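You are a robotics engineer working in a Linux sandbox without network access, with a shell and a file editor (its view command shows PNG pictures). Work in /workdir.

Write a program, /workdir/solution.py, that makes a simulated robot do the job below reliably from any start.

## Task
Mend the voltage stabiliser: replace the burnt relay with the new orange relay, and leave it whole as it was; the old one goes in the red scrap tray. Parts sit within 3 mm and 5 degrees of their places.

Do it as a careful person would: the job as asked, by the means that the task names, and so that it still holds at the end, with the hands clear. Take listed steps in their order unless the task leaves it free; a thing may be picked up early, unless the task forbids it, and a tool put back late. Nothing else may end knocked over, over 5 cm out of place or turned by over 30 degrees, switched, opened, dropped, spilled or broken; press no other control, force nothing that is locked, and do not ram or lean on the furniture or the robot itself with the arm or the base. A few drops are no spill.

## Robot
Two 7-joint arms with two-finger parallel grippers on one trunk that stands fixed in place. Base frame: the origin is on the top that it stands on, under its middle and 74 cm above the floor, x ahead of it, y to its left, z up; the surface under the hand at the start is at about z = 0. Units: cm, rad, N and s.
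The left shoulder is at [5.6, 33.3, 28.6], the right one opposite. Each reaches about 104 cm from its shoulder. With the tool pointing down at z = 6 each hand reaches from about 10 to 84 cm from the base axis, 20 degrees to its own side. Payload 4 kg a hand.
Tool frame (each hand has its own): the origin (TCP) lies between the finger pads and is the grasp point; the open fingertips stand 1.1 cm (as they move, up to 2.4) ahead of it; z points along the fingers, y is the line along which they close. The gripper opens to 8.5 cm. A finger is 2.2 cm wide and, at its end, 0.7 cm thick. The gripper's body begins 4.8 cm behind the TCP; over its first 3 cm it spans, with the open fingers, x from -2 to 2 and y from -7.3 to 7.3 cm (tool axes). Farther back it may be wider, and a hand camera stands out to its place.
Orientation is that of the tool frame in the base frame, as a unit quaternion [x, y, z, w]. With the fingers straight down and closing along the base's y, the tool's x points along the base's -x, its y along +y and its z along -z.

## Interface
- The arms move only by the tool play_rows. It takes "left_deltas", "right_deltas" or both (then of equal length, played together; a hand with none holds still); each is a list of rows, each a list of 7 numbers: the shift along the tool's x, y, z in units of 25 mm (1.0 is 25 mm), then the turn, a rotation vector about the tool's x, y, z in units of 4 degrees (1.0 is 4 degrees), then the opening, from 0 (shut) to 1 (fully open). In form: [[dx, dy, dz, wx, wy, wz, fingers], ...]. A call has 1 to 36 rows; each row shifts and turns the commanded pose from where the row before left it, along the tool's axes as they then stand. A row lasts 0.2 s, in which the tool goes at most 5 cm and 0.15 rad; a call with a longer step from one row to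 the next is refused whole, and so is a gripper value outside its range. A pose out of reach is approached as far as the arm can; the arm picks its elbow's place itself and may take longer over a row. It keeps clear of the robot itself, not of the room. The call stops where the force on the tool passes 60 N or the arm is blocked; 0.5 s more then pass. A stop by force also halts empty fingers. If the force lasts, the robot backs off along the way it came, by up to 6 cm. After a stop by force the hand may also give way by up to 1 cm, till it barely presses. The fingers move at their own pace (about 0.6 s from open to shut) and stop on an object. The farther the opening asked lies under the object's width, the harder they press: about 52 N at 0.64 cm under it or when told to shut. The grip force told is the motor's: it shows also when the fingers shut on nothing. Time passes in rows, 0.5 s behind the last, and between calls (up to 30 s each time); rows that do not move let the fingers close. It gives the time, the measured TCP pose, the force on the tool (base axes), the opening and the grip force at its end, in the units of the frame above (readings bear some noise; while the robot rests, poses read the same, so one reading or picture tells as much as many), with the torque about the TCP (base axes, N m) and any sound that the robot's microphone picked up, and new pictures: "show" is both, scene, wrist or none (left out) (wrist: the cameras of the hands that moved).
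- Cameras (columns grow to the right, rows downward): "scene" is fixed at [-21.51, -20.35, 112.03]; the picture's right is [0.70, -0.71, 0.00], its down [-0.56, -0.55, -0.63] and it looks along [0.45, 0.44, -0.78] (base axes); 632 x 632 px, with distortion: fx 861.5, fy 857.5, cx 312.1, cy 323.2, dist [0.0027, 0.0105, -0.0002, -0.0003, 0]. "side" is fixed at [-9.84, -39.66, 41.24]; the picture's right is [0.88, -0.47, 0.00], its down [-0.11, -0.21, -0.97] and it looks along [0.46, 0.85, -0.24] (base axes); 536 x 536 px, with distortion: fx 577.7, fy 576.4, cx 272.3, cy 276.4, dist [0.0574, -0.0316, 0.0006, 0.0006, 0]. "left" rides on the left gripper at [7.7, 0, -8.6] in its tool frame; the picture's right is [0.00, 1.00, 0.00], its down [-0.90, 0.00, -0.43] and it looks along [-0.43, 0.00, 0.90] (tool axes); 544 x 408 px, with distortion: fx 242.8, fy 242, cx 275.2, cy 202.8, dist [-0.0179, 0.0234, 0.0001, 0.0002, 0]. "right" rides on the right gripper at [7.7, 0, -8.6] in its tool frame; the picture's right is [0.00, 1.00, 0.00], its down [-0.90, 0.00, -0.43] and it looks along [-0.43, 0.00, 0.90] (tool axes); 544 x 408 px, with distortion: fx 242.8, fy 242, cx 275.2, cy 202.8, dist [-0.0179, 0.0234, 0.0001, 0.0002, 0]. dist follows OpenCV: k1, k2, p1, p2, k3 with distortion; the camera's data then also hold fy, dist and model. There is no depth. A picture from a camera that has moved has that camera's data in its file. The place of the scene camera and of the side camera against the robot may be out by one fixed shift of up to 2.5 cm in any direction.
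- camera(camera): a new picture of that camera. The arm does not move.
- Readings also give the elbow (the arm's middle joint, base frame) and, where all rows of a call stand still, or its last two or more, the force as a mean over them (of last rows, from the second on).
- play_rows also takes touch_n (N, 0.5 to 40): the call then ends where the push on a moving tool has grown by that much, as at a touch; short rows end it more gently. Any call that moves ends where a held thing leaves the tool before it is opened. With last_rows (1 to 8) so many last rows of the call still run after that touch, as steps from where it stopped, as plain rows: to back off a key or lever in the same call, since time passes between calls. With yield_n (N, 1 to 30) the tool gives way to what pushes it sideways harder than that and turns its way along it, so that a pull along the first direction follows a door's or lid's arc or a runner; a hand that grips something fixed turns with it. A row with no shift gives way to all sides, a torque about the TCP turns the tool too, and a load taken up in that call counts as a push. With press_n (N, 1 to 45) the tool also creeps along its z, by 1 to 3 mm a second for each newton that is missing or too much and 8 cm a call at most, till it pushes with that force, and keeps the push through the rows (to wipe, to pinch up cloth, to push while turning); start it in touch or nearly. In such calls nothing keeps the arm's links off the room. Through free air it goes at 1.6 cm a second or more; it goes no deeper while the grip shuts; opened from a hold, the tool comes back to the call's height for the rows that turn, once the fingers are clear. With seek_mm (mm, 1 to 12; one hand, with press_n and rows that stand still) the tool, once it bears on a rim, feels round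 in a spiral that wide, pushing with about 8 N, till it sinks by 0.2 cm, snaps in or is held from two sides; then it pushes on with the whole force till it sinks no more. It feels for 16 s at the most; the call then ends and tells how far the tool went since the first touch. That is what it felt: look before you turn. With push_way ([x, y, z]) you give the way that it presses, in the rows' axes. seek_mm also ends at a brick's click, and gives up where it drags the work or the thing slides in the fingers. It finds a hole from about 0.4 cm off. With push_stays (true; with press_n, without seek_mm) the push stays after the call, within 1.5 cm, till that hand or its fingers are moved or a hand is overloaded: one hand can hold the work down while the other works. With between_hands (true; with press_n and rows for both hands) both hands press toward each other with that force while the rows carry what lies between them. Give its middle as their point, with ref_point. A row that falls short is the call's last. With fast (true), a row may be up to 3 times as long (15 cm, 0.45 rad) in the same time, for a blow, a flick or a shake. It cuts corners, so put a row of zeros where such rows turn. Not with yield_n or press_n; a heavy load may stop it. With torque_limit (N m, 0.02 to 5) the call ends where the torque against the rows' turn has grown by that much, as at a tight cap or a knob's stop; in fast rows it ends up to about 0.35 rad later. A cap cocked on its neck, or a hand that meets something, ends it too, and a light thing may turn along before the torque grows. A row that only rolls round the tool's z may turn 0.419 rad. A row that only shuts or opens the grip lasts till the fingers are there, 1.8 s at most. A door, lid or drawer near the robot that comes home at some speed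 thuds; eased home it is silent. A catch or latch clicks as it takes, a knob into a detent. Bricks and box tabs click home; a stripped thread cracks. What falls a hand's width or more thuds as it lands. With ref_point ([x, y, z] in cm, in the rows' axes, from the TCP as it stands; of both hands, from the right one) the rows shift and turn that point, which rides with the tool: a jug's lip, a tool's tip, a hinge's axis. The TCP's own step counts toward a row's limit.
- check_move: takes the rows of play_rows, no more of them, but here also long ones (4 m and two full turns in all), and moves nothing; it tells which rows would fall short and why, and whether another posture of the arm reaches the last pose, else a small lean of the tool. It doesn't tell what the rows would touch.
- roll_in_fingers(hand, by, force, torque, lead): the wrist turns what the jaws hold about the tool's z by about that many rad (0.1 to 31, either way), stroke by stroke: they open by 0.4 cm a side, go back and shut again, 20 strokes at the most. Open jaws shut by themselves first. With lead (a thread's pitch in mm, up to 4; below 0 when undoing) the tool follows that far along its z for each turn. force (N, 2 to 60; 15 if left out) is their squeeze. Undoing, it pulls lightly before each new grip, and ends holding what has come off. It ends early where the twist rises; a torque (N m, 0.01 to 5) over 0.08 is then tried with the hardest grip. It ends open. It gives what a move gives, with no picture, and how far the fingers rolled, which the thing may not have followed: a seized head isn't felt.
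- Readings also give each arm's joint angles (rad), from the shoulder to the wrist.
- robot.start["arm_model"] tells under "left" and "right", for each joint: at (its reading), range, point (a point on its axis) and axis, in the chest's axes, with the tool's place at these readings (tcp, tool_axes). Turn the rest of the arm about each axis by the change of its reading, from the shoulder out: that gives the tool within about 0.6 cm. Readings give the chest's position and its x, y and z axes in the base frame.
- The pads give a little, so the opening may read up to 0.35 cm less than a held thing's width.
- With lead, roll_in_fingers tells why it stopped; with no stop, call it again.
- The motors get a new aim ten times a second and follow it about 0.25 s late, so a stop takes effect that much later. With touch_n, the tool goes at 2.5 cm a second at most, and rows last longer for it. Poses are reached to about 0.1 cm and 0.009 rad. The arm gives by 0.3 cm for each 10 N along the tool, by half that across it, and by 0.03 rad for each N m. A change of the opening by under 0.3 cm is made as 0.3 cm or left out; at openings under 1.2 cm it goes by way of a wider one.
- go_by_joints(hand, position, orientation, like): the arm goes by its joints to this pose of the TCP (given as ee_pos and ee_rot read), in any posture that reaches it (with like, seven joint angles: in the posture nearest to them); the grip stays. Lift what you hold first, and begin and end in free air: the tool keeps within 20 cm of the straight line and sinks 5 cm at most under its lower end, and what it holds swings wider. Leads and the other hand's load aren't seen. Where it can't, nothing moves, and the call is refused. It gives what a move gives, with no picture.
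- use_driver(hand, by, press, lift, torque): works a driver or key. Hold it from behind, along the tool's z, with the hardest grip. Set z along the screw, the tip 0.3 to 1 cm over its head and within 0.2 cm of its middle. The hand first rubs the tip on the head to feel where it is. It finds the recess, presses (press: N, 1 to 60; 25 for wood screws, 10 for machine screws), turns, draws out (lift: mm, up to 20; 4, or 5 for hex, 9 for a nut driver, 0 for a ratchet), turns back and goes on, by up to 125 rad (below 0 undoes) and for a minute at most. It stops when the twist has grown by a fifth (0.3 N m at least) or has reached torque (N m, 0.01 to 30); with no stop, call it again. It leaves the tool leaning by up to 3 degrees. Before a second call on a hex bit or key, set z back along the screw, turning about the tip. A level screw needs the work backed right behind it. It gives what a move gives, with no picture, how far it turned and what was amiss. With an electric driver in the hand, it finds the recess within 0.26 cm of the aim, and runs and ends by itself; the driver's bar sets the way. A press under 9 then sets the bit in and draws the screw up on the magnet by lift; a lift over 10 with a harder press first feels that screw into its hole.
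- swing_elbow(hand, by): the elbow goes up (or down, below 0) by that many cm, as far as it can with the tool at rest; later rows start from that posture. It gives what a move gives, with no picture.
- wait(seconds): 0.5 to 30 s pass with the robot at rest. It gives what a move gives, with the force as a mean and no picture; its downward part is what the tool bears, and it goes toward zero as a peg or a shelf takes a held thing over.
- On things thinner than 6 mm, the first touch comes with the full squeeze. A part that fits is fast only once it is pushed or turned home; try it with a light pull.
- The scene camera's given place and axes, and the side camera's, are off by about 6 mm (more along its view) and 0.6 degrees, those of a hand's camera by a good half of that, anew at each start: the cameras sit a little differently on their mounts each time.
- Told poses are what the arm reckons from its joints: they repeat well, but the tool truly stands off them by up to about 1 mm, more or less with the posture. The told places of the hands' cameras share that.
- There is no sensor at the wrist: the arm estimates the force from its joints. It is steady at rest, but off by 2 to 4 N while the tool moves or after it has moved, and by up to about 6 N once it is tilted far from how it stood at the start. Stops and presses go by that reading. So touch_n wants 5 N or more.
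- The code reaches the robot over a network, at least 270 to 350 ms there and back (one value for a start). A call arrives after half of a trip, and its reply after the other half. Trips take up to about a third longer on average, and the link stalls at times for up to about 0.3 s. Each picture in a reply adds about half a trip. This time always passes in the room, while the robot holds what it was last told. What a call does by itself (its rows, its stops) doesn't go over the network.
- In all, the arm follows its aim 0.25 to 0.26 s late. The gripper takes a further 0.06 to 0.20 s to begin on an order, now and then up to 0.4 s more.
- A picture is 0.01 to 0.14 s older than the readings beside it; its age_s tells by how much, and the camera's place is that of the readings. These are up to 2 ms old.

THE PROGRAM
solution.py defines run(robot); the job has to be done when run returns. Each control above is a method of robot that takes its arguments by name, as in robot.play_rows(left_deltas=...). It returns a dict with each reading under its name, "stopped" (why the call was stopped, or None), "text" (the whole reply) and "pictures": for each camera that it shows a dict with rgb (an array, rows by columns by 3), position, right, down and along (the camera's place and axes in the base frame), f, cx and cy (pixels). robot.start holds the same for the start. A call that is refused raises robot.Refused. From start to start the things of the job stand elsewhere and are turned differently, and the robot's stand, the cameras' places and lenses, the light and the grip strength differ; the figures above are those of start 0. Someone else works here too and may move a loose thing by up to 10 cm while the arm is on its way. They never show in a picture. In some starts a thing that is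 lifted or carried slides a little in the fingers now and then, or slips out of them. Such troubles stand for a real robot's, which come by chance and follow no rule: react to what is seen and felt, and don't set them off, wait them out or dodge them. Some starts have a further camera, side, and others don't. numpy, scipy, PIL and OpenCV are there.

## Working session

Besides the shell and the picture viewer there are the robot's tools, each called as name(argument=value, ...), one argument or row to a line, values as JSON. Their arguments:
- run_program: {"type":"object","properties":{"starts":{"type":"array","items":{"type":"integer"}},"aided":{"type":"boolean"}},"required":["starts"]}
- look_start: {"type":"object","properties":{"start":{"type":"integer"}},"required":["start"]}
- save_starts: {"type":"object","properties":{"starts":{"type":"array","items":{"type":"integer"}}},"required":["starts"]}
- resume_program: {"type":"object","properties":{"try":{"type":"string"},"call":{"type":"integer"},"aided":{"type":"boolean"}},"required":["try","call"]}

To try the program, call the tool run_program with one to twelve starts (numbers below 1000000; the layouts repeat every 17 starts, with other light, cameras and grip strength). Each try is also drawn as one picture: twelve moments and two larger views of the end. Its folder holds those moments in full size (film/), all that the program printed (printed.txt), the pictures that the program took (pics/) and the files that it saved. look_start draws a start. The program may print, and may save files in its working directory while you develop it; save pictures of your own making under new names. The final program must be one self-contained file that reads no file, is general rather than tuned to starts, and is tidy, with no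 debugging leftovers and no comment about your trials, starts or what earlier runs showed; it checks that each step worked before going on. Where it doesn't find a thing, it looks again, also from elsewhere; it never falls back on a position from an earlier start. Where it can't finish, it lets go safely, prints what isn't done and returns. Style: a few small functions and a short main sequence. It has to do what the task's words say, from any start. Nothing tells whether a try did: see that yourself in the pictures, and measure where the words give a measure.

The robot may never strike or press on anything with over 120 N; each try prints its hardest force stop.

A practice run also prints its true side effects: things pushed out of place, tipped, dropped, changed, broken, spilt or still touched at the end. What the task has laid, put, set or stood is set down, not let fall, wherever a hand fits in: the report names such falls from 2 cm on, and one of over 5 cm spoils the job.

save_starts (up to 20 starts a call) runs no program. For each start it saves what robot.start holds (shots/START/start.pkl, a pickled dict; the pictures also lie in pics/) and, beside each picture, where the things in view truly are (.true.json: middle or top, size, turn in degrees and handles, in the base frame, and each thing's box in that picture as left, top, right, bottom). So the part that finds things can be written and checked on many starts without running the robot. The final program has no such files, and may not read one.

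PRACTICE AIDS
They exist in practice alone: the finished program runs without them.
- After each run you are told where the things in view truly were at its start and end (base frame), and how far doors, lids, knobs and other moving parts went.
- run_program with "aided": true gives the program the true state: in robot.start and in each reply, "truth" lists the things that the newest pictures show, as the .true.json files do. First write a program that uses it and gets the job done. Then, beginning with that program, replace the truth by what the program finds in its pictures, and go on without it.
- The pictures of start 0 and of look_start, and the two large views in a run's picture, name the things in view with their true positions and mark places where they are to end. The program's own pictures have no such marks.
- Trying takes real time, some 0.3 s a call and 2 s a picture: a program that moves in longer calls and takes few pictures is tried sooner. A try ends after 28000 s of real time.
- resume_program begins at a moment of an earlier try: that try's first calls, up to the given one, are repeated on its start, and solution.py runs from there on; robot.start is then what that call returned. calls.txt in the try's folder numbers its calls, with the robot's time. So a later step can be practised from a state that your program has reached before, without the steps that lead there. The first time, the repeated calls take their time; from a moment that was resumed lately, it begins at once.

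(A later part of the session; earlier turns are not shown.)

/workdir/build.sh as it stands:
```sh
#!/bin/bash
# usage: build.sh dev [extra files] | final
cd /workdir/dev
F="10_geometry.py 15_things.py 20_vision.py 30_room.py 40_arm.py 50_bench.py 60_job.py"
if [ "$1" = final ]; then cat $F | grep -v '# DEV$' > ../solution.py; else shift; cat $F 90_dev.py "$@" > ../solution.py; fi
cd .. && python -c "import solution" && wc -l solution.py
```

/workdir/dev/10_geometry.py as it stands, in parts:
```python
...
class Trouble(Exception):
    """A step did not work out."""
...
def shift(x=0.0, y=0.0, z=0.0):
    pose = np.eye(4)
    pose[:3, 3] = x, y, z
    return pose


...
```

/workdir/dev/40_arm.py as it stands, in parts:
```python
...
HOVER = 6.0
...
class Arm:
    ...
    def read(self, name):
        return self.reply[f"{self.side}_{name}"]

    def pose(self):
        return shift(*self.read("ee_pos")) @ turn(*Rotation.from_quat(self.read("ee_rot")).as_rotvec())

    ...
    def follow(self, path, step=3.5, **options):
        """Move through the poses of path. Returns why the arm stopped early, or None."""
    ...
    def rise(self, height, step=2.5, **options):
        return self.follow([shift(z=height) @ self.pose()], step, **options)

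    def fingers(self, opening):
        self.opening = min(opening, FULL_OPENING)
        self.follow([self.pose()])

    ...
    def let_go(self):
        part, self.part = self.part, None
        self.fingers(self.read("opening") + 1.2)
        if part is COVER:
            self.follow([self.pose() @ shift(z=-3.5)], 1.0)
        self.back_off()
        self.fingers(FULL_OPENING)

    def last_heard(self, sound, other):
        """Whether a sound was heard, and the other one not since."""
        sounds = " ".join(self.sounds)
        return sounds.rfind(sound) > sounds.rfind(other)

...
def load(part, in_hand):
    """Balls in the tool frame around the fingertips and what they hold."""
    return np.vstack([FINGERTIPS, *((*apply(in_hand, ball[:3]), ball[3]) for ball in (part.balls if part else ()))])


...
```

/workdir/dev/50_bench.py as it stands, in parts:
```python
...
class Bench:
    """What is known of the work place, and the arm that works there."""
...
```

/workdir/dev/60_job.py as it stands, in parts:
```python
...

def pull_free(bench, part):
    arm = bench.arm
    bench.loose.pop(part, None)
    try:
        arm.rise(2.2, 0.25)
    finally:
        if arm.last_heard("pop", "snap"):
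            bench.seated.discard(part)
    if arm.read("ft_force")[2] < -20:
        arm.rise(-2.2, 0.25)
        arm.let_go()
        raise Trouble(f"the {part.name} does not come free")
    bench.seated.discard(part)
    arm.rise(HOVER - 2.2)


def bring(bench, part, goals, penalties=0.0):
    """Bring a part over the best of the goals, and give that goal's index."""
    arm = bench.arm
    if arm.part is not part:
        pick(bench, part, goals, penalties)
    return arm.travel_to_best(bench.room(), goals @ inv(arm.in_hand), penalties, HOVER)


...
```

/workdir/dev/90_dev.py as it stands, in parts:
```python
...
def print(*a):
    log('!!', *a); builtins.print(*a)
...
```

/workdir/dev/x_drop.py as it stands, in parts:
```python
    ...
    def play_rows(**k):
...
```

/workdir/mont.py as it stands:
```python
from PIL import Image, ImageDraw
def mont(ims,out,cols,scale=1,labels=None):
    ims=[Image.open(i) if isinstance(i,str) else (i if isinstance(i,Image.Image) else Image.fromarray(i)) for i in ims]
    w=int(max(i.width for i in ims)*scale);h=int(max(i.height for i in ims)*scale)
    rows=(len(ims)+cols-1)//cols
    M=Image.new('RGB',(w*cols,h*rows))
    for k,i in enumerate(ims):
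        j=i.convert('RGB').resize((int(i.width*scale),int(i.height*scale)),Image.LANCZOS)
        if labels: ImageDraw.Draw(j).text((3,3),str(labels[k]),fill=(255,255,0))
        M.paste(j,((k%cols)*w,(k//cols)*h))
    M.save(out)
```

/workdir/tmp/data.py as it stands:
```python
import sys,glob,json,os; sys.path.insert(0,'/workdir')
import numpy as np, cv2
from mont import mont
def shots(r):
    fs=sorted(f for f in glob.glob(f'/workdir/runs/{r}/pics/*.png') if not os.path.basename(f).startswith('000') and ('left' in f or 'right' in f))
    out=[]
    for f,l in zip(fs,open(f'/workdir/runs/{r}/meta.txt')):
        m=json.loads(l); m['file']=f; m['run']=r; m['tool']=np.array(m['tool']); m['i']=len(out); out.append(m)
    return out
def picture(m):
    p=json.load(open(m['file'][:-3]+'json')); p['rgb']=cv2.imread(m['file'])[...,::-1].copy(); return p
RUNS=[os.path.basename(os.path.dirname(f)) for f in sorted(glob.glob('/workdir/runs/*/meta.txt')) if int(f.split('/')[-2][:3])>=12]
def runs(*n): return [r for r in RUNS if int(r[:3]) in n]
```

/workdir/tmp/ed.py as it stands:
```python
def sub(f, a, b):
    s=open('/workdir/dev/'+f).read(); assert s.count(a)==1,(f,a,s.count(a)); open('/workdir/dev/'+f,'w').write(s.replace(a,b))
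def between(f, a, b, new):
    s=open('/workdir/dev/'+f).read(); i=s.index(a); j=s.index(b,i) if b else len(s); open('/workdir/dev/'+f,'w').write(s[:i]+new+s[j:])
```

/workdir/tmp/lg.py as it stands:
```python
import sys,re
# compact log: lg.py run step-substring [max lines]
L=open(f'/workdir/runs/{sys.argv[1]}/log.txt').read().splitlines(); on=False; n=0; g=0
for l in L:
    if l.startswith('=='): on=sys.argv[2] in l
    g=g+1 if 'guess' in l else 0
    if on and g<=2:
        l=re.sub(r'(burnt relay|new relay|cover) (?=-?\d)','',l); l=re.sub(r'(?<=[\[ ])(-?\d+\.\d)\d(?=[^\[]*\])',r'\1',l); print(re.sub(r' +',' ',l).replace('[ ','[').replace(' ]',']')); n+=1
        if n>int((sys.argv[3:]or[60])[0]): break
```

run_program(
  starts=[81,98,66,67,69,70,71,72],
  aided=true,
)

```text
start 81: the program ran to its end; ended at 434 s after 159 calls; force stops 0; side effects: none; picture: runs/051_start81/film.png
truly, at the start (base frame, cm): voltage stabiliser middle [28.6, 27.0, 3.9], turned -72.0 degrees; orange relay middle [27.0, 31.8, 9.1], turned 108.0 degrees; orange relay middle [30.1, 22.3, 9.1], turned 108.0 degrees; orange relay middle [0.9, 21.4, 1.2], turned 159.0 degrees; clear cover middle [28.6, 27.0, 10.8], turned -72.0 degrees; burnt relay middle [28.6, 27.0, 9.1], turned 108.0 degrees; red scrap tray top [23.3, 45.0, 0.4], turned 90.0 degrees; orange pack cover middle [41.3, -10.5, 6.6], turned -90.0 degrees; leaflet middle [53.2, 25.1, 13.3], turned -93.0 degrees; relay block middle [21.8, 9.0, 0.8], turned -90.0 degrees; yellow banana plug middle [35.7, 63.2, 0.6], turned 90.0 degrees; cell holder middle [31.3, -10.5, 0.9], turned -90.0 degrees; yellow banana plug middle [35.7, 68.4, 0.6], turned 90.0 degrees; red scrap tray middle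 [23.3, 45.0, 1.5], turned -90.0 degrees; cell holder middle [21.8, -10.5, 0.9], turned -90.0 degrees; black banana plug middle [35.7, 75.2, 0.6], turned 90.0 degrees
truly, at the end (base frame, cm): voltage stabiliser middle [28.6, 27.0, 3.9], turned -72.0 degrees; orange relay middle [27.0, 31.8, 9.1], turned 108.0 degrees; orange relay middle [30.1, 22.3, 9.1], turned 108.0 degrees; orange relay middle [28.6, 27.0, 9.1], turned 108.0 degrees; clear cover middle [28.6, 27.0, 10.8], turned -72.0 degrees; burnt relay middle [23.3, 44.8, 2.6], turned 150.0 degrees; red scrap tray top [23.3, 45.0, 0.4], turned 90.0 degrees; leaflet middle [53.2, 25.1, 13.3], turned -93.0 degrees; red scrap tray middle [23.3, 45.0, 1.5], turned -90.0 degrees; teal cell middle [26.6, -40.8, 3.8], turned -60.0 degrees; teal cell middle [26.6, -45.0, 3.8], turned 80.0 degrees; relay block middle [21.8, 9.0, 0.8], turned -90.0 degrees; teal cell middle [26.6, -49.2, 3.8], turned 10.0 degrees; teal cell middle [22.0, -40.8, 3.8], turned 160.0 degrees; teal cell middle [22.0, -45.0, 3.8], turned 90.0 degrees; green contact board middle [36.0, -45.0, 2.1], turned -90.0 degrees
The stabiliser is mended.

start 98: the program ran to its end; ended at 536 s after 191 calls; force stops 0; side effects: none; picture: runs/051_start98/film.png
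truly, at the start (base frame, cm): voltage stabiliser middle [28.6, 27.0, 3.9], turned -72.0 degrees; orange relay middle [27.0, 31.8, 9.1], turned 108.0 degrees; orange relay middle [30.1, 22.3, 9.1], turned 108.0 degrees; orange relay middle [0.9, 21.4, 1.2], turned 159.0 degrees; clear cover middle [28.6, 27.0, 10.8], turned -72.0 degrees; burnt relay middle [28.6, 27.0, 9.1], turned 108.0 degrees; red scrap tray top [23.3, 45.0, 0.4], turned 90.0 degrees; orange pack cover middle [41.3, -10.5, 6.6], turned -90.0 degrees; leaflet middle [53.2, 25.1, 13.3], turned -93.0 degrees; relay block middle [21.8, 9.0, 0.8], turned -90.0 degrees; cell holder middle [31.3, -10.5, 0.9], turned -90.0 degrees; cell holder middle [21.8, -10.5, 0.9], turned -90.0 degrees; red scrap tray middle [23.3, 45.0, 1.5], turned -90.0 degrees; yellow banana plug middle [35.7, 63.2, 0.6], turned 90.0 degrees; blue spacer middle [32.3, -22.5, 1.5], turned 90.0 degrees; black thumb nut middle [38.3, -22.5, 0.8], turned 90.0 degrees
truly, at the end (base frame, cm): voltage stabiliser middle [28.6, 27.0, 3.9], turned -72.0 degrees; orange relay middle [27.0, 31.8, 9.1], turned 108.0 degrees; orange relay middle [30.1, 22.3, 9.1], turned 108.0 degrees; orange relay middle [28.6, 27.0, 9.1], turned 108.0 degrees; clear cover middle [28.6, 27.0, 10.8], turned -72.0 degrees; burnt relay middle [23.2, 44.8, 2.6], turned 150.0 degrees; red scrap tray top [23.3, 45.0, 0.4], turned 90.0 degrees; leaflet middle [53.2, 25.1, 13.3], turned -93.0 degrees; teal cell middle [26.6, -40.8, 3.8], turned -60.0 degrees; red scrap tray middle [23.3, 45.0, 1.5], turned -90.0 degrees; teal cell middle [26.6, -45.0, 3.8], turned 80.0 degrees; relay block middle [21.8, 9.0, 0.8], turned -90.0 degrees; teal cell middle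 [26.6, -49.2, 3.8], turned 10.0 degrees; teal cell middle [22.0, -40.8, 3.8], turned 160.0 degrees; teal cell middle [22.0, -45.0, 3.8], turned 90.0 degrees; green contact board middle [36.0, -45.0, 2.1], turned -90.0 degrees
Trouble: the new relay has moved.
The stabiliser is mended.

start 66: the program ran to its end; ended at 404 s after 148 calls; force stops 0; side effects: none; picture: runs/051_start66/film.png
truly, at the start (base frame, cm): voltage stabiliser middle [22.5, 19.8, 3.9], turned -83.0 degrees; orange relay middle [21.9, 24.7, 9.1], turned 97.0 degrees; orange relay middle [23.1, 14.8, 9.1], turned 97.0 degrees; orange relay middle [10.8, 12.1, 1.2], turned -31.0 degrees; clear cover middle [22.5, 19.8, 10.8], turned -83.0 degrees; burnt relay middle [22.5, 19.8, 9.1], turned 97.0 degrees; red scrap tray top [28.3, 40.0, 0.4], turned 90.0 degrees; leaflet middle [54.5, 14.0, 13.3], turned -93.0 degrees; orange pack cover middle [46.3, -15.5, 6.6], turned -90.0 degrees; relay block middle [26.8, 4.0, 0.8], turned -90.0 degrees; yellow banana plug middle [40.7, 58.2, 0.6], turned 90.0 degrees; cell holder middle [36.3, -15.5, 0.9], turned -90.0 degrees; red scrap tray middle [28.3, 40.0, 1.5], turned -90.0 degrees; yellow banana plug middle [40.7, 63.4, 0.6], turned 90.0 degrees; yellow banana lead middle [28.5, 60.8, 0.3]; cell holder middle [26.8, -15.5, 0.9], turned -90.0 degrees
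truly, at the end (base frame, cm): voltage stabiliser middle [22.5, 19.8, 3.9], turned -83.0 degrees; orange relay middle [21.9, 24.7, 9.1], turned 97.0 degrees; orange relay middle [23.1, 14.8, 9.1], turned 97.0 degrees; orange relay middle [22.5, 19.8, 9.1], turned 97.0 degrees; clear cover middle [22.5, 19.8, 10.8], turned -83.0 degrees; burnt relay middle [28.4, 40.2, 2.6], turned 120.0 degrees; red scrap tray top [28.3, 40.0, 0.4], turned 90.0 degrees; relay block middle [26.8, 4.0, 0.8], turned -90.0 degrees; teal cell middle [31.6, -45.8, 3.8], turned -60.0 degrees; teal cell middle [27.0, -45.8, 3.8], turned 160.0 degrees; teal cell middle [31.6, -50.0, 3.8], turned 80.0 degrees; teal cell middle [27.0, -50.0, 3.8], turned 90.0 degrees; red scrap tray middle [28.3, 40.0, 1.5], turned -90.0 degrees; teal cell middle [31.6, -54.2, 3.8], turned 10.0 degrees; blue spacer middle [37.3, -32.5, 1.5], turned 90.0 degrees; cell block middle [29.3, -50.0, 1.2], turned -90.0 degrees
The stabiliser is mended.

start 67: the program ran to its end; ended at 426 s after 150 calls; force stops 0; side effects: none; picture: runs/051_start67/film.png
truly, at the start (base frame, cm): voltage stabiliser middle [28.6, 28.2, 3.9], turned -85.0 degrees; orange relay middle [28.1, 33.2, 9.1], turned 95.0 degrees; orange relay middle [29.0, 23.3, 9.1], turned 95.0 degrees; orange relay middle [40.3, 19.5, 1.2], turned -108.0 degrees; clear cover middle [28.6, 28.2, 10.8], turned -85.0 degrees; burnt relay middle [28.6, 28.2, 9.1], turned 95.0 degrees; red scrap tray top [28.3, 45.0, 0.4], turned 90.0 degrees; orange pack cover middle [46.3, -10.5, 6.6], turned -90.0 degrees; relay block middle [26.8, 9.0, 0.8], turned -90.0 degrees; cell holder middle [36.3, -10.5, 0.9], turned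 -90.0 degrees; leaflet middle [54.9, 24.1, 13.3], turned -89.0 degrees; cell holder middle [26.8, -10.5, 0.9], turned -90.0 degrees; red scrap tray middle [28.3, 45.0, 1.5], turned -90.0 degrees; yellow banana plug middle [40.7, 63.2, 0.6], turned 90.0 degrees; blue spacer middle [37.3, -22.5, 1.5], turned 90.0 degrees; black thumb nut middle [43.3, -22.5, 0.8], turned 90.0 degrees
truly, at the end (base frame, cm): voltage stabiliser middle [28.2, 28.3, 3.9], turned -85.0 degrees; orange relay middle [27.8, 33.3, 9.1], turned 95.0 degrees; orange relay middle [28.7, 23.3, 9.1], turned 95.0 degrees; orange relay middle [28.2, 28.3, 9.1], turned 95.0 degrees; clear cover middle [28.2, 28.3, 10.8], turned -85.0 degrees; burnt relay middle [28.4, 45.1, 2.6], turned 120.0 degrees; red scrap tray top [28.3, 45.0, 0.4], turned 90.0 degrees; red scrap tray middle [28.3, 45.0, 1.5], turned -90.0 degrees; leaflet middle [54.9, 24.1, 13.3], turned -89.0 degrees; teal cell middle [31.6, -40.8, 3.8], turned -60.0 degrees; teal cell middle [31.6, -45.0, 3.8], turned 80.0 degrees; teal cell middle [27.0, -40.8, 3.8], turned 160.0 degrees; teal cell middle [27.0, -45.0, 3.8], turned 90.0 degrees; relay block middle [26.8, 9.0, 0.8], turned -90.0 degrees; teal cell middle [31.6, -49.2, 3.8], turned 10.0 degrees; cell block middle [29.3, -45.0, 1.2], turned -90.0 degrees
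The stabiliser is mended.

start 69: the program ran to its end; ended at 429 s after 153 calls; force stops 0; side effects: none; picture: runs/051_start69/film.png
truly, at the start (base frame, cm): voltage stabiliser middle [36.0, 22.4, 3.9], turned -84.0 degrees; orange relay middle [35.5, 27.4, 9.1], turned 96.0 degrees; orange relay middle [36.6, 17.4, 9.1], turned 96.0 degrees; orange relay middle [22.7, 26.3, 1.2], turned 53.0 degrees; clear cover middle [36.0, 22.4, 10.8], turned -84.0 degrees; burnt relay middle [36.0, 22.4, 9.1], turned 96.0 degrees; red scrap tray top [28.3, 40.0, 0.4], turned 90.0 degrees; orange pack cover middle [46.3, -15.5, 6.6], turned -90.0 degrees; leaflet middle [55.2, 16.5, 13.3], turned -88.0 degrees; relay block middle [26.8, 4.0, 0.8], turned -90.0 degrees; cell holder middle [36.3, -15.5, 0.9], turned -90.0 degrees; cell holder middle [26.8, -15.5, 0.9], turned -90.0 degrees; red scrap tray middle [28.3, 40.0, 1.5], turned -90.0 degrees; yellow banana plug middle [40.7, 58.2, 0.6], turned 90.0 degrees; yellow banana lead middle [28.4, 60.8, 0.3]; yellow banana plug middle [40.7, 63.4, 0.6], turned 90.0 degrees
truly, at the end (base frame, cm): voltage stabiliser middle [36.0, 22.4, 3.9], turned -84.0 degrees; orange relay middle [35.5, 27.4, 9.1], turned 96.0 degrees; orange relay middle [36.6, 17.4, 9.1], turned 96.0 degrees; orange relay middle [36.0, 22.4, 9.1], turned 96.0 degrees; clear cover middle [36.0, 22.4, 10.8], turned -83.0 degrees; burnt relay middle [28.2, 40.0, 2.6], turned 60.0 degrees; red scrap tray top [28.3, 40.0, 0.4], turned 90.0 degrees; leaflet middle [55.2, 16.5, 13.3], turned -88.0 degrees; teal cell middle [31.6, -45.8, 3.8], turned -60.0 degrees; teal cell middle [27.0, -45.8, 3.8], turned 160.0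 degrees; red scrap tray middle [28.3, 40.0, 1.5], turned -90.0 degrees; teal cell middle [31.6, -50.0, 3.8], turned 80.0 degrees; teal cell middle [27.0, -50.0, 3.8], turned 90.0 degrees; relay block middle [26.8, 4.0, 0.8], turned -90.0 degrees; teal cell middle [31.6, -54.2, 3.8], turned 10.0 degrees; blue spacer middle [37.3, -32.5, 1.5], turned 90.0 degrees
The stabiliser is mended.

start 70: the program ran to its end; ended at 368 s after 135 calls; force stops 0; side effects: none; picture: runs/051_start70/film.png
truly, at the start (base frame, cm): voltage stabiliser middle [21.8, 20.2, 3.9], turned -96.0 degrees; orange relay middle [22.4, 25.2, 9.1], turned 84.0 degrees; orange relay middle [21.2, 15.3, 9.1], turned 84.0 degrees; orange relay middle [39.3, 32.8, 1.2], turned -31.0 degrees; clear cover middle [21.8, 20.2, 10.8], turned -96.0 degrees; burnt relay middle [21.8, 20.2, 9.1], turned 84.0 degrees; red scrap tray top [28.3, 40.0, 0.4], turned 90.0 degrees; orange pack cover middle [46.3, -15.5, 6.6], turned -90.0 degrees; relay block middle [26.8, 4.0, 0.8], turned -90.0 degrees; leaflet middle [58.4, 20.1, 13.3], turned -98.0 degrees; cell holder middle [36.3, -15.5, 0.9], turned -90.0 degrees; cell holder middle [26.8, -15.5, 0.9], turned -90.0 degrees; yellow banana plug middle [40.7, 58.2, 0.6], turned 90.0 degrees; yellow banana plug middle [40.7, 63.4, 0.6], turned 90.0 degrees; black banana plug middle [40.7, 70.2, 0.6], turned 90.0 degrees; red scrap tray middle [28.3, 40.0, 1.5], turned -90.0 degrees
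truly, at the end (base frame, cm): voltage stabiliser middle [21.8, 20.2, 3.9], turned -96.0 degrees; orange relay middle [22.4, 25.2, 9.1], turned 84.0 degrees; orange relay middle [21.2, 15.3, 9.1], turned 84.0 degrees; orange relay middle [21.8, 20.2, 9.1], turned 84.0 degrees; clear cover middle [21.8, 20.2, 10.8], turned -96.0 degrees; burnt relay middle [28.5, 40.0, 2.6], turned 120.0 degrees; red scrap tray top [28.3, 40.0, 0.4], turned 90.0 degrees; relay block middle [26.8, 4.0, 0.8], turned -90.0 degrees; teal cell middle [31.6, -45.8, 3.8], turned -60.0 degrees; teal cell middle [27.0, -45.8, 3.8], turned 160.0 degrees; teal cell middle [31.6, -50.0, 3.8], turned 80.0 degrees; teal cell middle [27.0, -50.0, 3.8], turned 90.0 degrees; red scrap tray middle [28.3, 40.0, 1.5], turned -90.0 degrees; teal cell middle [31.6, -54.2, 3.8], turned 10.0 degrees; blue spacer middle [37.3, -32.5, 1.5], turned 90.0 degrees; cell block middle [29.3, -50.0, 1.2], turned -90.0 degrees
The stabiliser is mended.

start 71: the program ran to its end; ended at 417 s after 156 calls; force stops 0; side effects: none; picture: runs/051_start71/film.png
truly, at the start (base frame, cm): voltage stabiliser middle [19.4, 18.7, 3.9], turned -93.0 degrees; orange relay middle [19.7, 23.7, 9.1], turned 87.0 degrees; orange relay middle [19.2, 13.8, 9.1], turned 87.0 degrees; orange relay middle [26.3, -5.4, 1.2], turned 51.0 degrees; clear cover middle [19.4, 18.7, 10.8], turned -93.0 degrees; burnt relay middle [19.4, 18.7, 9.1], turned 87.0 degrees; red scrap tray top [23.3, 40.0, 0.4], turned 90.0 degrees; orange pack cover middle [41.3, -15.5, 6.6], turned -90.0 degrees; leaflet middle [51.3, 19.9, 13.3], turned -77.0 degrees; yellow banana plug middle [35.7, 58.2, 0.6], turned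 90.0 degrees; red scrap tray middle [23.3, 40.0, 1.5], turned -90.0 degrees; relay block middle [21.8, 4.0, 0.8], turned -90.0 degrees; yellow banana plug middle [35.7, 63.4, 0.6], turned 90.0 degrees; cell holder middle [31.3, -15.5, 0.9], turned -90.0 degrees; yellow banana lead middle [23.5, 60.8, 0.3]; cell holder middle [21.8, -15.5, 0.9], turned -90.0 degrees
truly, at the end (base frame, cm): voltage stabiliser middle [19.4, 18.7, 3.9], turned -93.0 degrees; orange relay middle [19.7, 23.7, 9.1], turned 87.0 degrees; orange relay middle [19.2, 13.8, 9.1], turned 87.0 degrees; orange relay middle [19.4, 18.7, 9.1], turned 87.0 degrees; clear cover middle [19.4, 18.7, 10.8], turned -93.0 degrees; burnt relay middle [23.2, 40.0, 2.6], turned -180.0 degrees; red scrap tray top [23.3, 40.0, 0.4], turned 90.0 degrees; relay block middle [21.8, 4.0, 0.8], turned -90.0 degrees; teal cell middle [26.6, -45.8, 3.8], turned -60.0 degrees; teal cell middle [26.6, -50.0, 3.8], turned 80.0 degrees; teal cell middle [22.0, -45.8, 3.8], turned 160.0 degrees; red scrap tray middle [23.3, 40.0, 1.5], turned -90.0 degrees; teal cell middle [22.0, -50.0, 3.8], turned 90.0 degrees; teal cell middle [26.6, -54.2, 3.8], turned 10.0 degrees; fuse block middle [34.8, -38.7, 0.7], turned -90.0 degrees; green contact board middle [36.0, -50.0, 2.1], turned -90.0 degrees
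The stabiliser is mended.

start 72: the program ran to its end; ended at 452 s after 161 calls; force stops 0; side effects: none; picture: runs/051_start72/film.png
truly, at the start (base frame, cm): voltage stabiliser middle [19.0, 20.6, 3.9], turned -94.0 degrees; orange relay middle [19.3, 25.6, 9.1], turned 86.0 degrees; orange relay middle [18.6, 15.7, 9.1], turned 86.0 degrees; orange relay middle [30.9, 13.6, 1.2], turned -143.0 degrees; clear cover middle [19.0, 20.6, 10.8], turned -94.0 degrees; burnt relay middle [19.0, 20.6, 9.1], turned 86.0 degrees; red scrap tray top [35.5, 25.5, 0.4], turned 59.0 degrees; yellow banana plug middle [40.7, 63.4, 0.6], turned 90.0 degrees; yellow banana plug middle [40.7, 58.2, 0.6], turned 90.0 degrees; black banana plug middle [40.7, 70.2, 0.6], turned 90.0 degrees; orange pack cover middle [46.3, -15.5, 6.6], turned -90.0 degrees; black banana plug middle [40.7, 75.4, 0.6], turned 90.0 degrees; yellow banana lead middle [28.5, 60.8, 0.3]; relay block middle [26.8, 4.0, 0.8], turned -90.0 degrees; wiring chart middle [65.0, 78.8, 13.3], turned -90.0 degrees; black banana lead middle [28.5, 72.8, 0.3]
truly, at the end (base frame, cm): voltage stabiliser middle [19.0, 20.6, 3.9], turned -94.0 degrees; orange relay middle [19.3, 25.6, 9.1], turned 86.0 degrees; orange relay middle [18.6, 15.7, 9.1], turned 86.0 degrees; orange relay middle [19.0, 20.6, 9.1], turned 86.0 degrees; clear cover middle [19.0, 20.6, 10.8], turned -94.0 degrees; burnt relay middle [35.7, 25.6, 2.6], turned 89.0 degrees; red scrap tray top [35.5, 25.5, 0.4], turned 59.0 degrees; red scrap tray middle [35.5, 25.5, 1.5], turned -121.0 degrees; relay block middle [26.8, 4.0, 0.8], turned -90.0 degrees; teal cell middle [31.6, -45.8, 3.8], turned -60.0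 degrees; teal cell middle [27.0, -45.8, 3.8], turned 160.0 degrees; teal cell middle [31.6, -50.0, 3.8], turned 80.0 degrees; teal cell middle [27.0, -50.0, 3.8], turned 90.0 degrees; teal cell middle [31.6, -54.2, 3.8], turned 10.0 degrees; blue spacer middle [37.3, -32.5, 1.5], turned 90.0 degrees; cell block middle [29.3, -50.0, 1.2], turned -90.0 degrees
The stabiliser is mended.
```

```bash
cd /workdir && python tmp/sum.py 51
```

```text
051_start66 grips [58, 9, 3, 23, 23, 3] sets 4
051_start67 grips [60, 10, 3, 22, 23, 3] sets 4
051_start69 grips [44, 8, 2, 12, 12, 2] sets 4
051_start70 grips [16, 3, 16, 21, 3] sets 3
051_start71 grips [30, 9, 2, 24, 23, 2] sets 4
051_start72 grips [23, 9, 2, 12, 13, 2] sets 4
051_start81 grips [94, 10, 4, 18, 17, 4] sets 4 
     check#25 scrap tray 0.83 [-0.31 -0.06  0.    0.1 ] 
     check#26 scrap tray 0.97 [-0.3  -0.06  0.    0.2 ]
051_start98 grips [98, 34, 14, 3, 21, 21, 4] sets 4 
     [stand_on_table new] !! Trouble: the new relay has moved.
check cover [0.84 0.88 0.88]; check new relay [0.6  0.62 0.64]; check scrap tray [0.81 0.82 0.83]; check stabiliser [0.77 0.77 0.79]; confirm cover [0.68 0.74 0.81]; confirm new relay [-0.01  0.41  0.42]; confirm stabiliser [0.48 0.49 0.5 ]; inspect new relay [0.78 0.78 0.8 ]; inspect scrap tray [0.85 0.93 0.95]; inspect stabiliser [0.67 0.71 0.71]
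```

```bash
cd /workdir/tmp && python - <<'EOF'
from data import *
for r in RUNS:
    if int(r[:3])<30: continue
    S=shots(r); last=None; out=[]
    for m in S:
        k=m['known'].get('voltage stabiliser')
        if not k: continue
        c=np.array(k['centre']+[k['yaw']/10])
        if last is not None and np.abs(c-last).max()>0.07: out.append((m['i'],m['tag'],np.round(c-last,2).tolist()))
        last=c
    if out: print(r,out)
EOF
cd ..; python tmp/lg.py 051_start67 scrap; grep -n "pop" runs/051_start67/joints.txt | cut -c1-200
```

```text
039_start40 [(15, 'check put_aside stand_on_table', [0.0, 0.1, 0.0, 0.0])]
045_start61 [(20, 'check scrap attempt', [-0.2, 0.0, 0.0, 0.0])]
051_start67 [(23, 'check scrap attempt', [-0.4, 0.1, 0.0, 0.0])]
== scrap burnt relay t 301.1 cpu 100
 grip? 22.5 [23.0 -0.2 10.6 -1.2 0.] [28.1 45.1 3.] [25.3 0.5 4.1 -1.5 0.]
check #21 stabiliser 0.96 [28.5 28.2 0.] err [-0.0 0.0 0.] yaw -179.9 tilt 0/0
confirm #22 stabiliser 0.55 [28.5 28.2 0.] err [-0.0 0.0 0.] yaw -179.9 tilt 0/0
 held #23 0 [28.3 45.0 8.9] err [0.0 -0.0 -0.0] yaw 0.5 tilt 0/0
check #23 scrap tray 0.82 [28.4 45.1 0.] err [0.1 0.1 0.] yaw 0.2 tilt 0/0
 set [-0.0 -0.0 -0.0]
check #24 scrap tray 0.98 [28.4 45.1 0.] err [0.1 0.1 0.] yaw 0.3 tilt 0/0
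42:273.1 19 [23.11 -0.21 17.36 -1.28  0.  ] [ 1.52 -0.02  1.35  2.37  0.02  0.78  1.3 ] pop 
56:318.8 23 [23.02 -0.21 12.85 -1.27 -0.  ] [ 1.12  0.21  1.07  2.45 -0.32  0.61  1.69] pop 
```

```bash
cd /workdir; sed -n 51,58p runs/051_start67/joints.txt | cut -c1-160; grep -n -B4 -A1 "pop" runs/045_start61/joints.txt | tail -6| cut -c1-160; grep -n -B4 " 318.8 s" runs/051_start67/calls.txt
```

```text
301.1 20 [23.21 -0.21 19.78 -0.   -0.1 ] [ 1.31  0.05  1.18  2.24 -0.05  0.98  0.11]  
308.1 21 [23.14 -0.21 16.8  -1.27 -0.  ] [ 1.21  0.03  1.04  2.37 -0.03  0.76  1.33]  
310.8 22 [23.14 -0.21 16.8  -1.27 -0.  ] [ 1.21  0.03  1.04  2.37 -0.03  0.76  1.33]  
314.1 22 [23.05 -0.21 10.61 -1.27 -0.01] [ 0.98  0.29  0.94  2.48 -0.46  0.53  1.83]  
316.1 23 [23.1  -0.21 10.63 -1.27 -0.  ] [ 0.98  0.29  0.94  2.48 -0.46  0.53  1.83]  
318.8 23 [23.02 -0.21 12.85 -1.27 -0.  ] [ 1.12  0.21  1.07  2.45 -0.32  0.61  1.69] pop 
320.1 23 [23.04 -0.21 16.63 -1.27 -0.  ] [ 1.32  0.03  1.17  2.38 -0.04  0.75  1.35]  
324.7 23 [25.38  0.5  10.07 -1.55  0.  ] [ 0.3   0.39  1.03  2.43 -0.62  0.6   2.29]  
42-247.6 18 [30.81 -0.34 16.66 -1.3   0.08] [-0.35  0.27 -0.72  2.15  0.14  0.77  1.19]  
43-250.2 19 [30.8  -0.34 16.66 -1.3   0.08] [-0.35  0.27 -0.72  2.15  0.14  0.77  1.19]  
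44-253.6 19 [30.74 -0.34 10.65 -1.3   0.09] [-0.23  0.41 -0.61  2.25  0.28  0.54  1.06]  
45-255.3 20 [30.74 -0.34 10.63 -1.3   0.09] [-0.23  0.41 -0.61  2.25  0.28  0.54  1.06]  
46:257.9 20 [30.7  -0.34 12.81 -1.3   0.09] [-0.28  0.35 -0.66  2.22  0.22  0.62  1.11] pop 
47-259.2 20 [30.7  -0.34 16.72 -1.3   0.09] [-0.36  0.26 -0.73  2.15  0.13  0.76  1.2 ]  
92-92 310.8 s play_rows
93-93 314.1 s play_rows
94-94 314.5 s camera
95-95 316.1 s play_rows
96:96 318.8 s play_rows
```

```bash
cd /workdir && cat > dev/x_t.py <<'EOF'


import pickle
def run(robot):
    if 'arm_model' not in robot.start: robot.start['arm_model'] = pickle.load(open('/workdir/shots/5/start.pkl', 'rb'))['arm_model']
    bench = Bench(robot); arm = bench.arm = bench.idle_arm
    arm.opening = 0
    for i in range(12):
        r = arm.reply = robot.play_rows(left_deltas=[[0, 0, -0.06, 0, 0, 0, 0]], show='scene')
        T = {x['name']: x for x in r['truth']}
        print(arm.read('ee_pos'), arm.read('ft_force'), r.get('heard'), [(T[n]['centre'], T[n].get('tilt')) for n in ('voltage stabiliser', 'burnt relay') if n in T])
EOF
./build.sh dev x_t.py
```

```text
1185 solution.py
```

resume_program(
  try="051_start67",
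  call=95,
  aided=true,
)

```text
start 67: the program ran to its end; ended at 331 s after 12 calls; force stops 0; side effects: stab burnt is still touched; picture: runs/052_start67/film.png
truly, at the start (base frame, cm): voltage stabiliser middle [28.6, 28.2, 3.9], turned -85.0 degrees; orange relay middle [28.1, 33.2, 9.1], turned 95.0 degrees; orange relay middle [29.0, 23.3, 9.1], turned 95.0 degrees; orange relay middle [40.3, 19.5, 1.2], turned -108.0 degrees; clear cover middle [28.6, 28.2, 10.8], turned -85.0 degrees; burnt relay middle [28.6, 28.2, 9.1], turned 95.0 degrees; red scrap tray top [28.3, 45.0, 0.4], turned 90.0 degrees; orange pack cover middle [46.3, -10.5, 6.6], turned -90.0 degrees; relay block middle [26.8, 9.0, 0.8], turned -90.0 degrees; cell holder middle [36.3, -10.5, 0.9], turned -90.0 degrees; leaflet middle [54.9, 24.1, 13.3], turned -89.0 degrees; cell holder middle [26.8, -10.5, 0.9], turned -90.0 degrees; red scrap tray middle [28.3, 45.0, 1.5], turned -90.0 degrees; yellow banana plug middle [40.7, 63.2, 0.6], turned 90.0 degrees; blue spacer middle [37.3, -22.5, 1.5], turned 90.0 degrees; black thumb nut middle [43.3, -22.5, 0.8], turned 90.0 degrees
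truly, at the end (base frame, cm): voltage stabiliser middle [28.3, 28.3, 3.9], turned -85.0 degrees; orange relay middle [27.8, 33.3, 9.1], turned 95.0 degrees; orange relay middle [28.7, 23.3, 9.1], turned 95.0 degrees; orange relay middle [38.0, 10.0, 2.2], turned 150.0 degrees; clear cover middle [15.9, 2.0, 3.8], turned -90.0 degrees; burnt relay middle [28.5, 28.2, 10.8], turned 95.0 degrees; red scrap tray top [28.3, 45.0, 0.4], turned 90.0 degrees; red scrap tray middle [28.3, 45.0, 1.5], turned -90.0 degrees; relay block middle [26.8, 9.0, 0.8], turned -90.0 degrees; leaflet middle [54.9, 24.1, 13.3], turned -89.0 degrees; teal cell middle [31.6, -40.8, 3.8], turned -60.0 degrees; teal cell middle [31.6, -45.0, 3.8], turned 80.0 degrees; teal cell middle [27.0, -40.8, 3.8], turned 160.0 degrees; teal cell middle [27.0, -45.0, 3.8], turned 90.0 degrees; teal cell middle [31.6, -49.2, 3.8], turned 10.0 degrees; cell block middle [29.3, -45.0, 1.2], turned -90.0 degrees
[28.58, 28.2, 10.64] [0.6, -0.6, -5.8] None [([28.6, 28.2, 3.9], 0), ([28.6, 28.2, 9.1], 0)]
[28.58, 28.2, 10.64] [1.8, -0.7, -14.2] None [([28.6, 28.2, 3.9], 0), ([28.6, 28.2, 9.1], 0)]
[28.58, 28.2, 10.64] [2.3, -0.4, -18.4] None [([28.6, 28.2, 3.9], 0), ([28.6, 28.2, 9.1], 0)]
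[28.58, 28.2, 10.64] [3.9, -1.2, -26.4] None [([28.6, 28.2, 3.9], 0), ([28.6, 28.2, 9.1], 0)]
[28.54, 28.2, 10.64] [3.7, -1.4, -29.3] None [([28.5, 28.2, 3.9], 0), ([28.5, 28.2, 9.1], 0)]
[28.35, 28.21, 10.78] [3.0, 0.9, -32.1] None [([28.3, 28.3, 3.9], 0), ([28.3, 28.3, 9.2], 0)]
[28.31, 28.23, 10.92] [1.6, 1.5, -32.8] None [([28.3, 28.3, 3.9], 0), ([28.3, 28.3, 9.4], 0)]
[28.63, 28.15, 11.88] [-1.5, 1.5, -0.5] pop [([28.3, 28.3, 3.9], 0), ([28.6, 28.2, 10.3], 0)]
[28.52, 28.17, 12.01] [-1.0, 0.4, -1.8] None [([28.3, 28.3, 3.9], 0), ([28.5, 28.2, 10.5], 0)]
[28.55, 28.18, 12.11] [-0.8, 0.4, -0.2] None [([28.3, 28.3, 3.9], 0), ([28.5, 28.2, 10.6], 0)]
[28.53, 28.18, 12.3] [1.1, 0.0, -0.5] None [([28.3, 28.3, 3.9], 0), ([28.5, 28.2, 10.8], 0)]
[28.53, 28.19, 12.39] [1.1, 0.6, -1.1] None [([28.3, 28.3, 3.9], 0), ([28.5, 28.2, 10.8], 0)]
```

```bash
cd /workdir && cat > dev/x_t.py <<'EOF'


import pickle
def run(robot):
    if 'arm_model' not in robot.start: robot.start['arm_model'] = pickle.load(open('/workdir/shots/5/start.pkl', 'rb'))['arm_model']
    bench = Bench(robot); arm = bench.arm = bench.idle_arm
    arm.fingers(3.6); arm.rise(6); arm.fingers(0)
    p = arm.pose()
    arm.follow([shift(9.0, 0.8, 0) @ p, shift(9.0, 0.8, -9) @ p], 1.0)
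    for i in range(12):
        arm.follow([shift(-0.9 - 0.25 * i + 9, 0.8, -9) @ p], 0.5, show='scene'); r = arm.reply
        T = {x['name']: x for x in r['truth']}
        print(arm.read('ee_pos'), arm.read('ft_force'), [(T[n]['centre'][:2]) for n in ('voltage stabiliser',) if n in T])
EOF
./build.sh dev x_t.py
```

```text
1187 solution.py
```

resume_program(
  try="051_start67",
  call=95,
  aided=true,
)

```text
start 67: the program ran to its end; ended at 342 s after 16 calls; force stops 0; side effects: stab case is still touched; picture: runs/053_start67/film.png
truly, at the start (base frame, cm): voltage stabiliser middle [28.6, 28.2, 3.9], turned -85.0 degrees; orange relay middle [28.1, 33.2, 9.1], turned 95.0 degrees; orange relay middle [29.0, 23.3, 9.1], turned 95.0 degrees; orange relay middle [40.3, 19.5, 1.2], turned -108.0 degrees; clear cover middle [28.6, 28.2, 10.8], turned -85.0 degrees; burnt relay middle [28.6, 28.2, 9.1], turned 95.0 degrees; red scrap tray top [28.3, 45.0, 0.4], turned 90.0 degrees; orange pack cover middle [46.3, -10.5, 6.6], turned -90.0 degrees; relay block middle [26.8, 9.0, 0.8], turned -90.0 degrees; cell holder middle [36.3, -10.5, 0.9], turned -90.0 degrees; leaflet middle [54.9, 24.1, 13.3], turned -89.0 degrees; cell holder middle [26.8, -10.5, 0.9], turned -90.0 degrees; red scrap tray middle [28.3, 45.0, 1.5], turned -90.0 degrees; yellow banana plug middle [40.7, 63.2, 0.6], turned 90.0 degrees; blue spacer middle [37.3, -22.5, 1.5], turned 90.0 degrees; black thumb nut middle [43.3, -22.5, 0.8], turned 90.0 degrees
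truly, at the end (base frame, cm): voltage stabiliser middle [26.5, 28.1, 3.9], turned -84.0 degrees; orange relay middle [25.9, 33.0, 9.1], turned 96.0 degrees; orange relay middle [27.0, 23.1, 9.1], turned 96.0 degrees; orange relay middle [38.0, 10.0, 2.2], turned 150.0 degrees; clear cover middle [15.9, 2.0, 3.8], turned -90.0 degrees; burnt relay middle [26.4, 28.1, 9.1], turned 96.0 degrees; red scrap tray top [28.3, 45.0, 0.4], turned 90.0 degrees; red scrap tray middle [28.3, 45.0, 1.5], turned -90.0 degrees; leaflet middle [54.9, 24.1, 13.3], turned -89.0 degrees; relay block middle [26.8, 9.0, 0.8], turned -90.0 degrees; teal cell middle [31.6, -40.8, 3.8], turned -60.0 degrees; teal cell middle [31.6, -45.0, 3.8], turned 80.0 degrees; teal cell middle [27.0, -40.8, 3.8], turned 160.0 degrees; teal cell middle [27.0, -45.0, 3.8], turned 90.0 degrees; teal cell middle [31.6, -49.2, 3.8], turned 10.0 degrees; yellow banana plug middle [40.7, 63.2, 0.6], turned 90.0 degrees
[36.7, 28.98, 7.71] [0.8, 0.1, -2.0] [[28.6, 28.2]]
[36.48, 29.02, 7.61] [-0.1, -0.4, -2.8] [[28.6, 28.2]]
[36.17, 29.05, 7.6] [-2.0, -0.7, -0.9] [[28.6, 28.2]]
[36.08, 29.04, 7.7] [-1.3, -2.6, -0.6] [[28.6, 28.2]]
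[36.04, 29.08, 7.71] [4.9, -2.2, -0.3] [[28.6, 28.2]]
[36.05, 29.09, 7.7] [14.3, -0.2, -2.0] [[28.6, 28.2]]
[35.56, 29.11, 7.76] [19.2, 3.0, -3.9] [[28.1, 28.2]]
[35.05, 29.09, 7.69] [20.0, 2.6, -0.3] [[27.6, 28.2]]
[34.66, 29.05, 7.68] [18.9, 0.8, -0.9] [[27.2, 28.1]]
[34.65, 29.04, 7.7] [22.1, 3.0, 1.9] [[27.2, 28.1]]
[34.12, 28.99, 7.68] [21.5, 1.7, 2.8] [[26.7, 28.1]]
[33.98, 29.01, 7.69] [21.9, 2.7, 0.0] [[26.5, 28.1]]
```

```bash
cd /workdir && PYTHONPATH=tmp python - <<'EOF'
from ed import *
s=open('dev/60_job.py').read()
a=s.index('def pull_free'); b=s.index('def bring')
s=s[:a]+'''def pull_free(bench, part):
    """Lift the held part slowly, or with a short tug if it sits so tight that the stabiliser comes along."""
    arm = bench.arm
    bench.loose.pop(part, None)
    for height, step in ((2.2, 0.25), (2.8, 3.0)):
        try:
            arm.rise(height, step)
        finally:
            if arm.last_heard("pop", "snap"):
                bench.seated.discard(part)
        if arm.read("ft_force")[2] > -20:
            bench.seated.discard(part)
            arm.rise(HOVER - height)
            return
        arm.rise(-height, 0.25)
    arm.let_go()
    raise Trouble(f"the {part.name} does not come free")


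'''+s[b:]
open('dev/60_job.py','w').write(s)
EOF
cat > dev/x_t.py <<'EOF'


import pickle
def run(robot):
    if 'arm_model' not in robot.start: robot.start['arm_model'] = pickle.load(open('/workdir/shots/5/start.pkl', 'rb'))['arm_model']
    bench = Bench(robot); arm = bench.arm = bench.idle_arm
    arm.opening = 0
    arm.rise(2.8, 3.0); print(arm.read('ee_pos'), arm.read('ft_force'), arm.sounds, arm.read('opening'))
EOF
./build.sh dev x_t.py
```

```text
1185 solution.py
```

resume_program(
  try="051_start67",
  call=95,
  aided=true,
)

```text
start 67: the program ran to its end; ended at 317 s after 1 calls; force stops 0; side effects: stab burnt is still touched; picture: runs/054_start67/film.png
truly, at the start (base frame, cm): voltage stabiliser middle [28.6, 28.2, 3.9], turned -85.0 degrees; orange relay middle [28.1, 33.2, 9.1], turned 95.0 degrees; orange relay middle [29.0, 23.3, 9.1], turned 95.0 degrees; orange relay middle [40.3, 19.5, 1.2], turned -108.0 degrees; clear cover middle [28.6, 28.2, 10.8], turned -85.0 degrees; burnt relay middle [28.6, 28.2, 9.1], turned 95.0 degrees; red scrap tray top [28.3, 45.0, 0.4], turned 90.0 degrees; orange pack cover middle [46.3, -10.5, 6.6], turned -90.0 degrees; relay block middle [26.8, 9.0, 0.8], turned -90.0 degrees; cell holder middle [36.3, -10.5, 0.9], turned -90.0 degrees; leaflet middle [54.9, 24.1, 13.3], turned -89.0 degrees; cell holder middle [26.8, -10.5, 0.9], turned -90.0 degrees; red scrap tray middle [28.3, 45.0, 1.5], turned -90.0 degrees; yellow banana plug middle [40.7, 63.2, 0.6], turned 90.0 degrees; blue spacer middle [37.3, -22.5, 1.5], turned 90.0 degrees; black thumb nut middle [43.3, -22.5, 0.8], turned 90.0 degrees
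truly, at the end (base frame, cm): voltage stabiliser middle [28.2, 28.3, 3.9], turned -85.0 degrees; orange relay middle [27.7, 33.3, 9.1], turned 95.0 degrees; orange relay middle [28.6, 23.3, 9.1], turned 95.0 degrees; orange relay middle [38.0, 10.0, 2.2], turned 150.0 degrees; clear cover middle [15.9, 2.0, 3.8], turned -90.0 degrees; burnt relay middle [28.5, 28.2, 11.9], turned 95.0 degrees; red scrap tray top [28.3, 45.0, 0.4], turned 90.0 degrees; red scrap tray middle [28.3, 45.0, 1.5], turned -90.0 degrees; relay block middle [26.8, 9.0, 0.8], turned -90.0 degrees; leaflet middle [54.9, 24.1, 13.3], turned -89.0 degrees; teal cell middle [31.6, -40.8, 3.8], turned -60.0 degrees; teal cell middle [31.6, -45.0, 3.8], turned 80.0 degrees; teal cell middle [27.0, -40.8, 3.8], turned 160.0 degrees; teal cell middle [27.0, -45.0, 3.8], turned 90.0 degrees; teal cell middle [31.6, -49.2, 3.8], turned 10.0 degrees; cell block middle [29.3, -45.0, 1.2], turned -90.0 degrees
[28.51, 28.19, 13.41] [-0.5, -0.2, -1.5] ['pop'] 2.4
```

```bash
cd /workdir && ls runs/053_start67/film runs/053_start67; python -c "
import cv2
im=cv2.imread('runs/053_start67/film.png'); print(im.shape)
cv2.imwrite('tmp/m.png',cv2.resize(im[-260:-80,150:540],None,fx=3.5,fy=3.5,interpolation=cv2.INTER_CUBIC))"
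```

```text
runs/053_start67:
calls.txt
film
film.png
log.txt
pics
printed.txt
solution.py

runs/053_start67/film:
00_314s.png
01_326s.png
02_328s.png
03_330s.png
04_331s.png
05_333s.png
06_334s.png
07_336s.png
08_337s.png
09_340s.png
10_341s.png
11_342s.png
(1000, 1280, 3)
```

View /workdir/tmp/m.png

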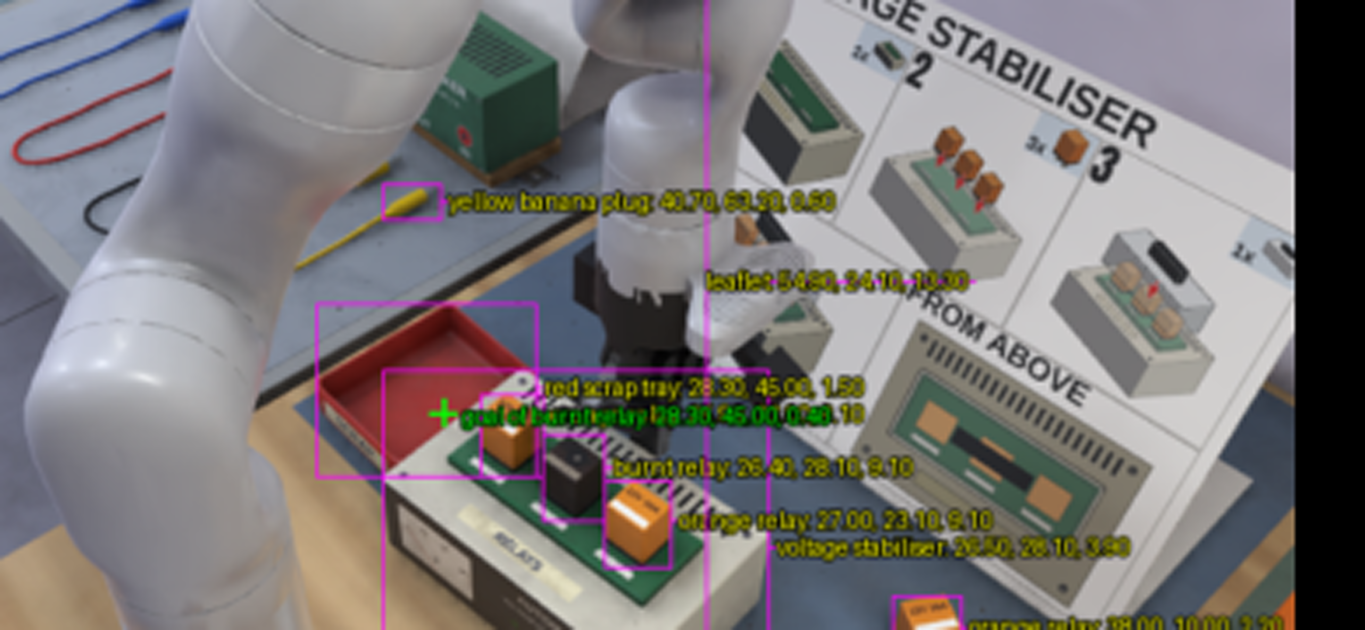

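```bash
cd /workdir && ./build.sh final && awk 'length > 118 {print FNR": "length}' solution.py; grep -n "DEV\| log(\|report(\|open(" solution.py; cp solution.py old/final_055.py; rm -rf old/dev6; cp -r dev old/dev6
```

```text
1110 solution.py
```

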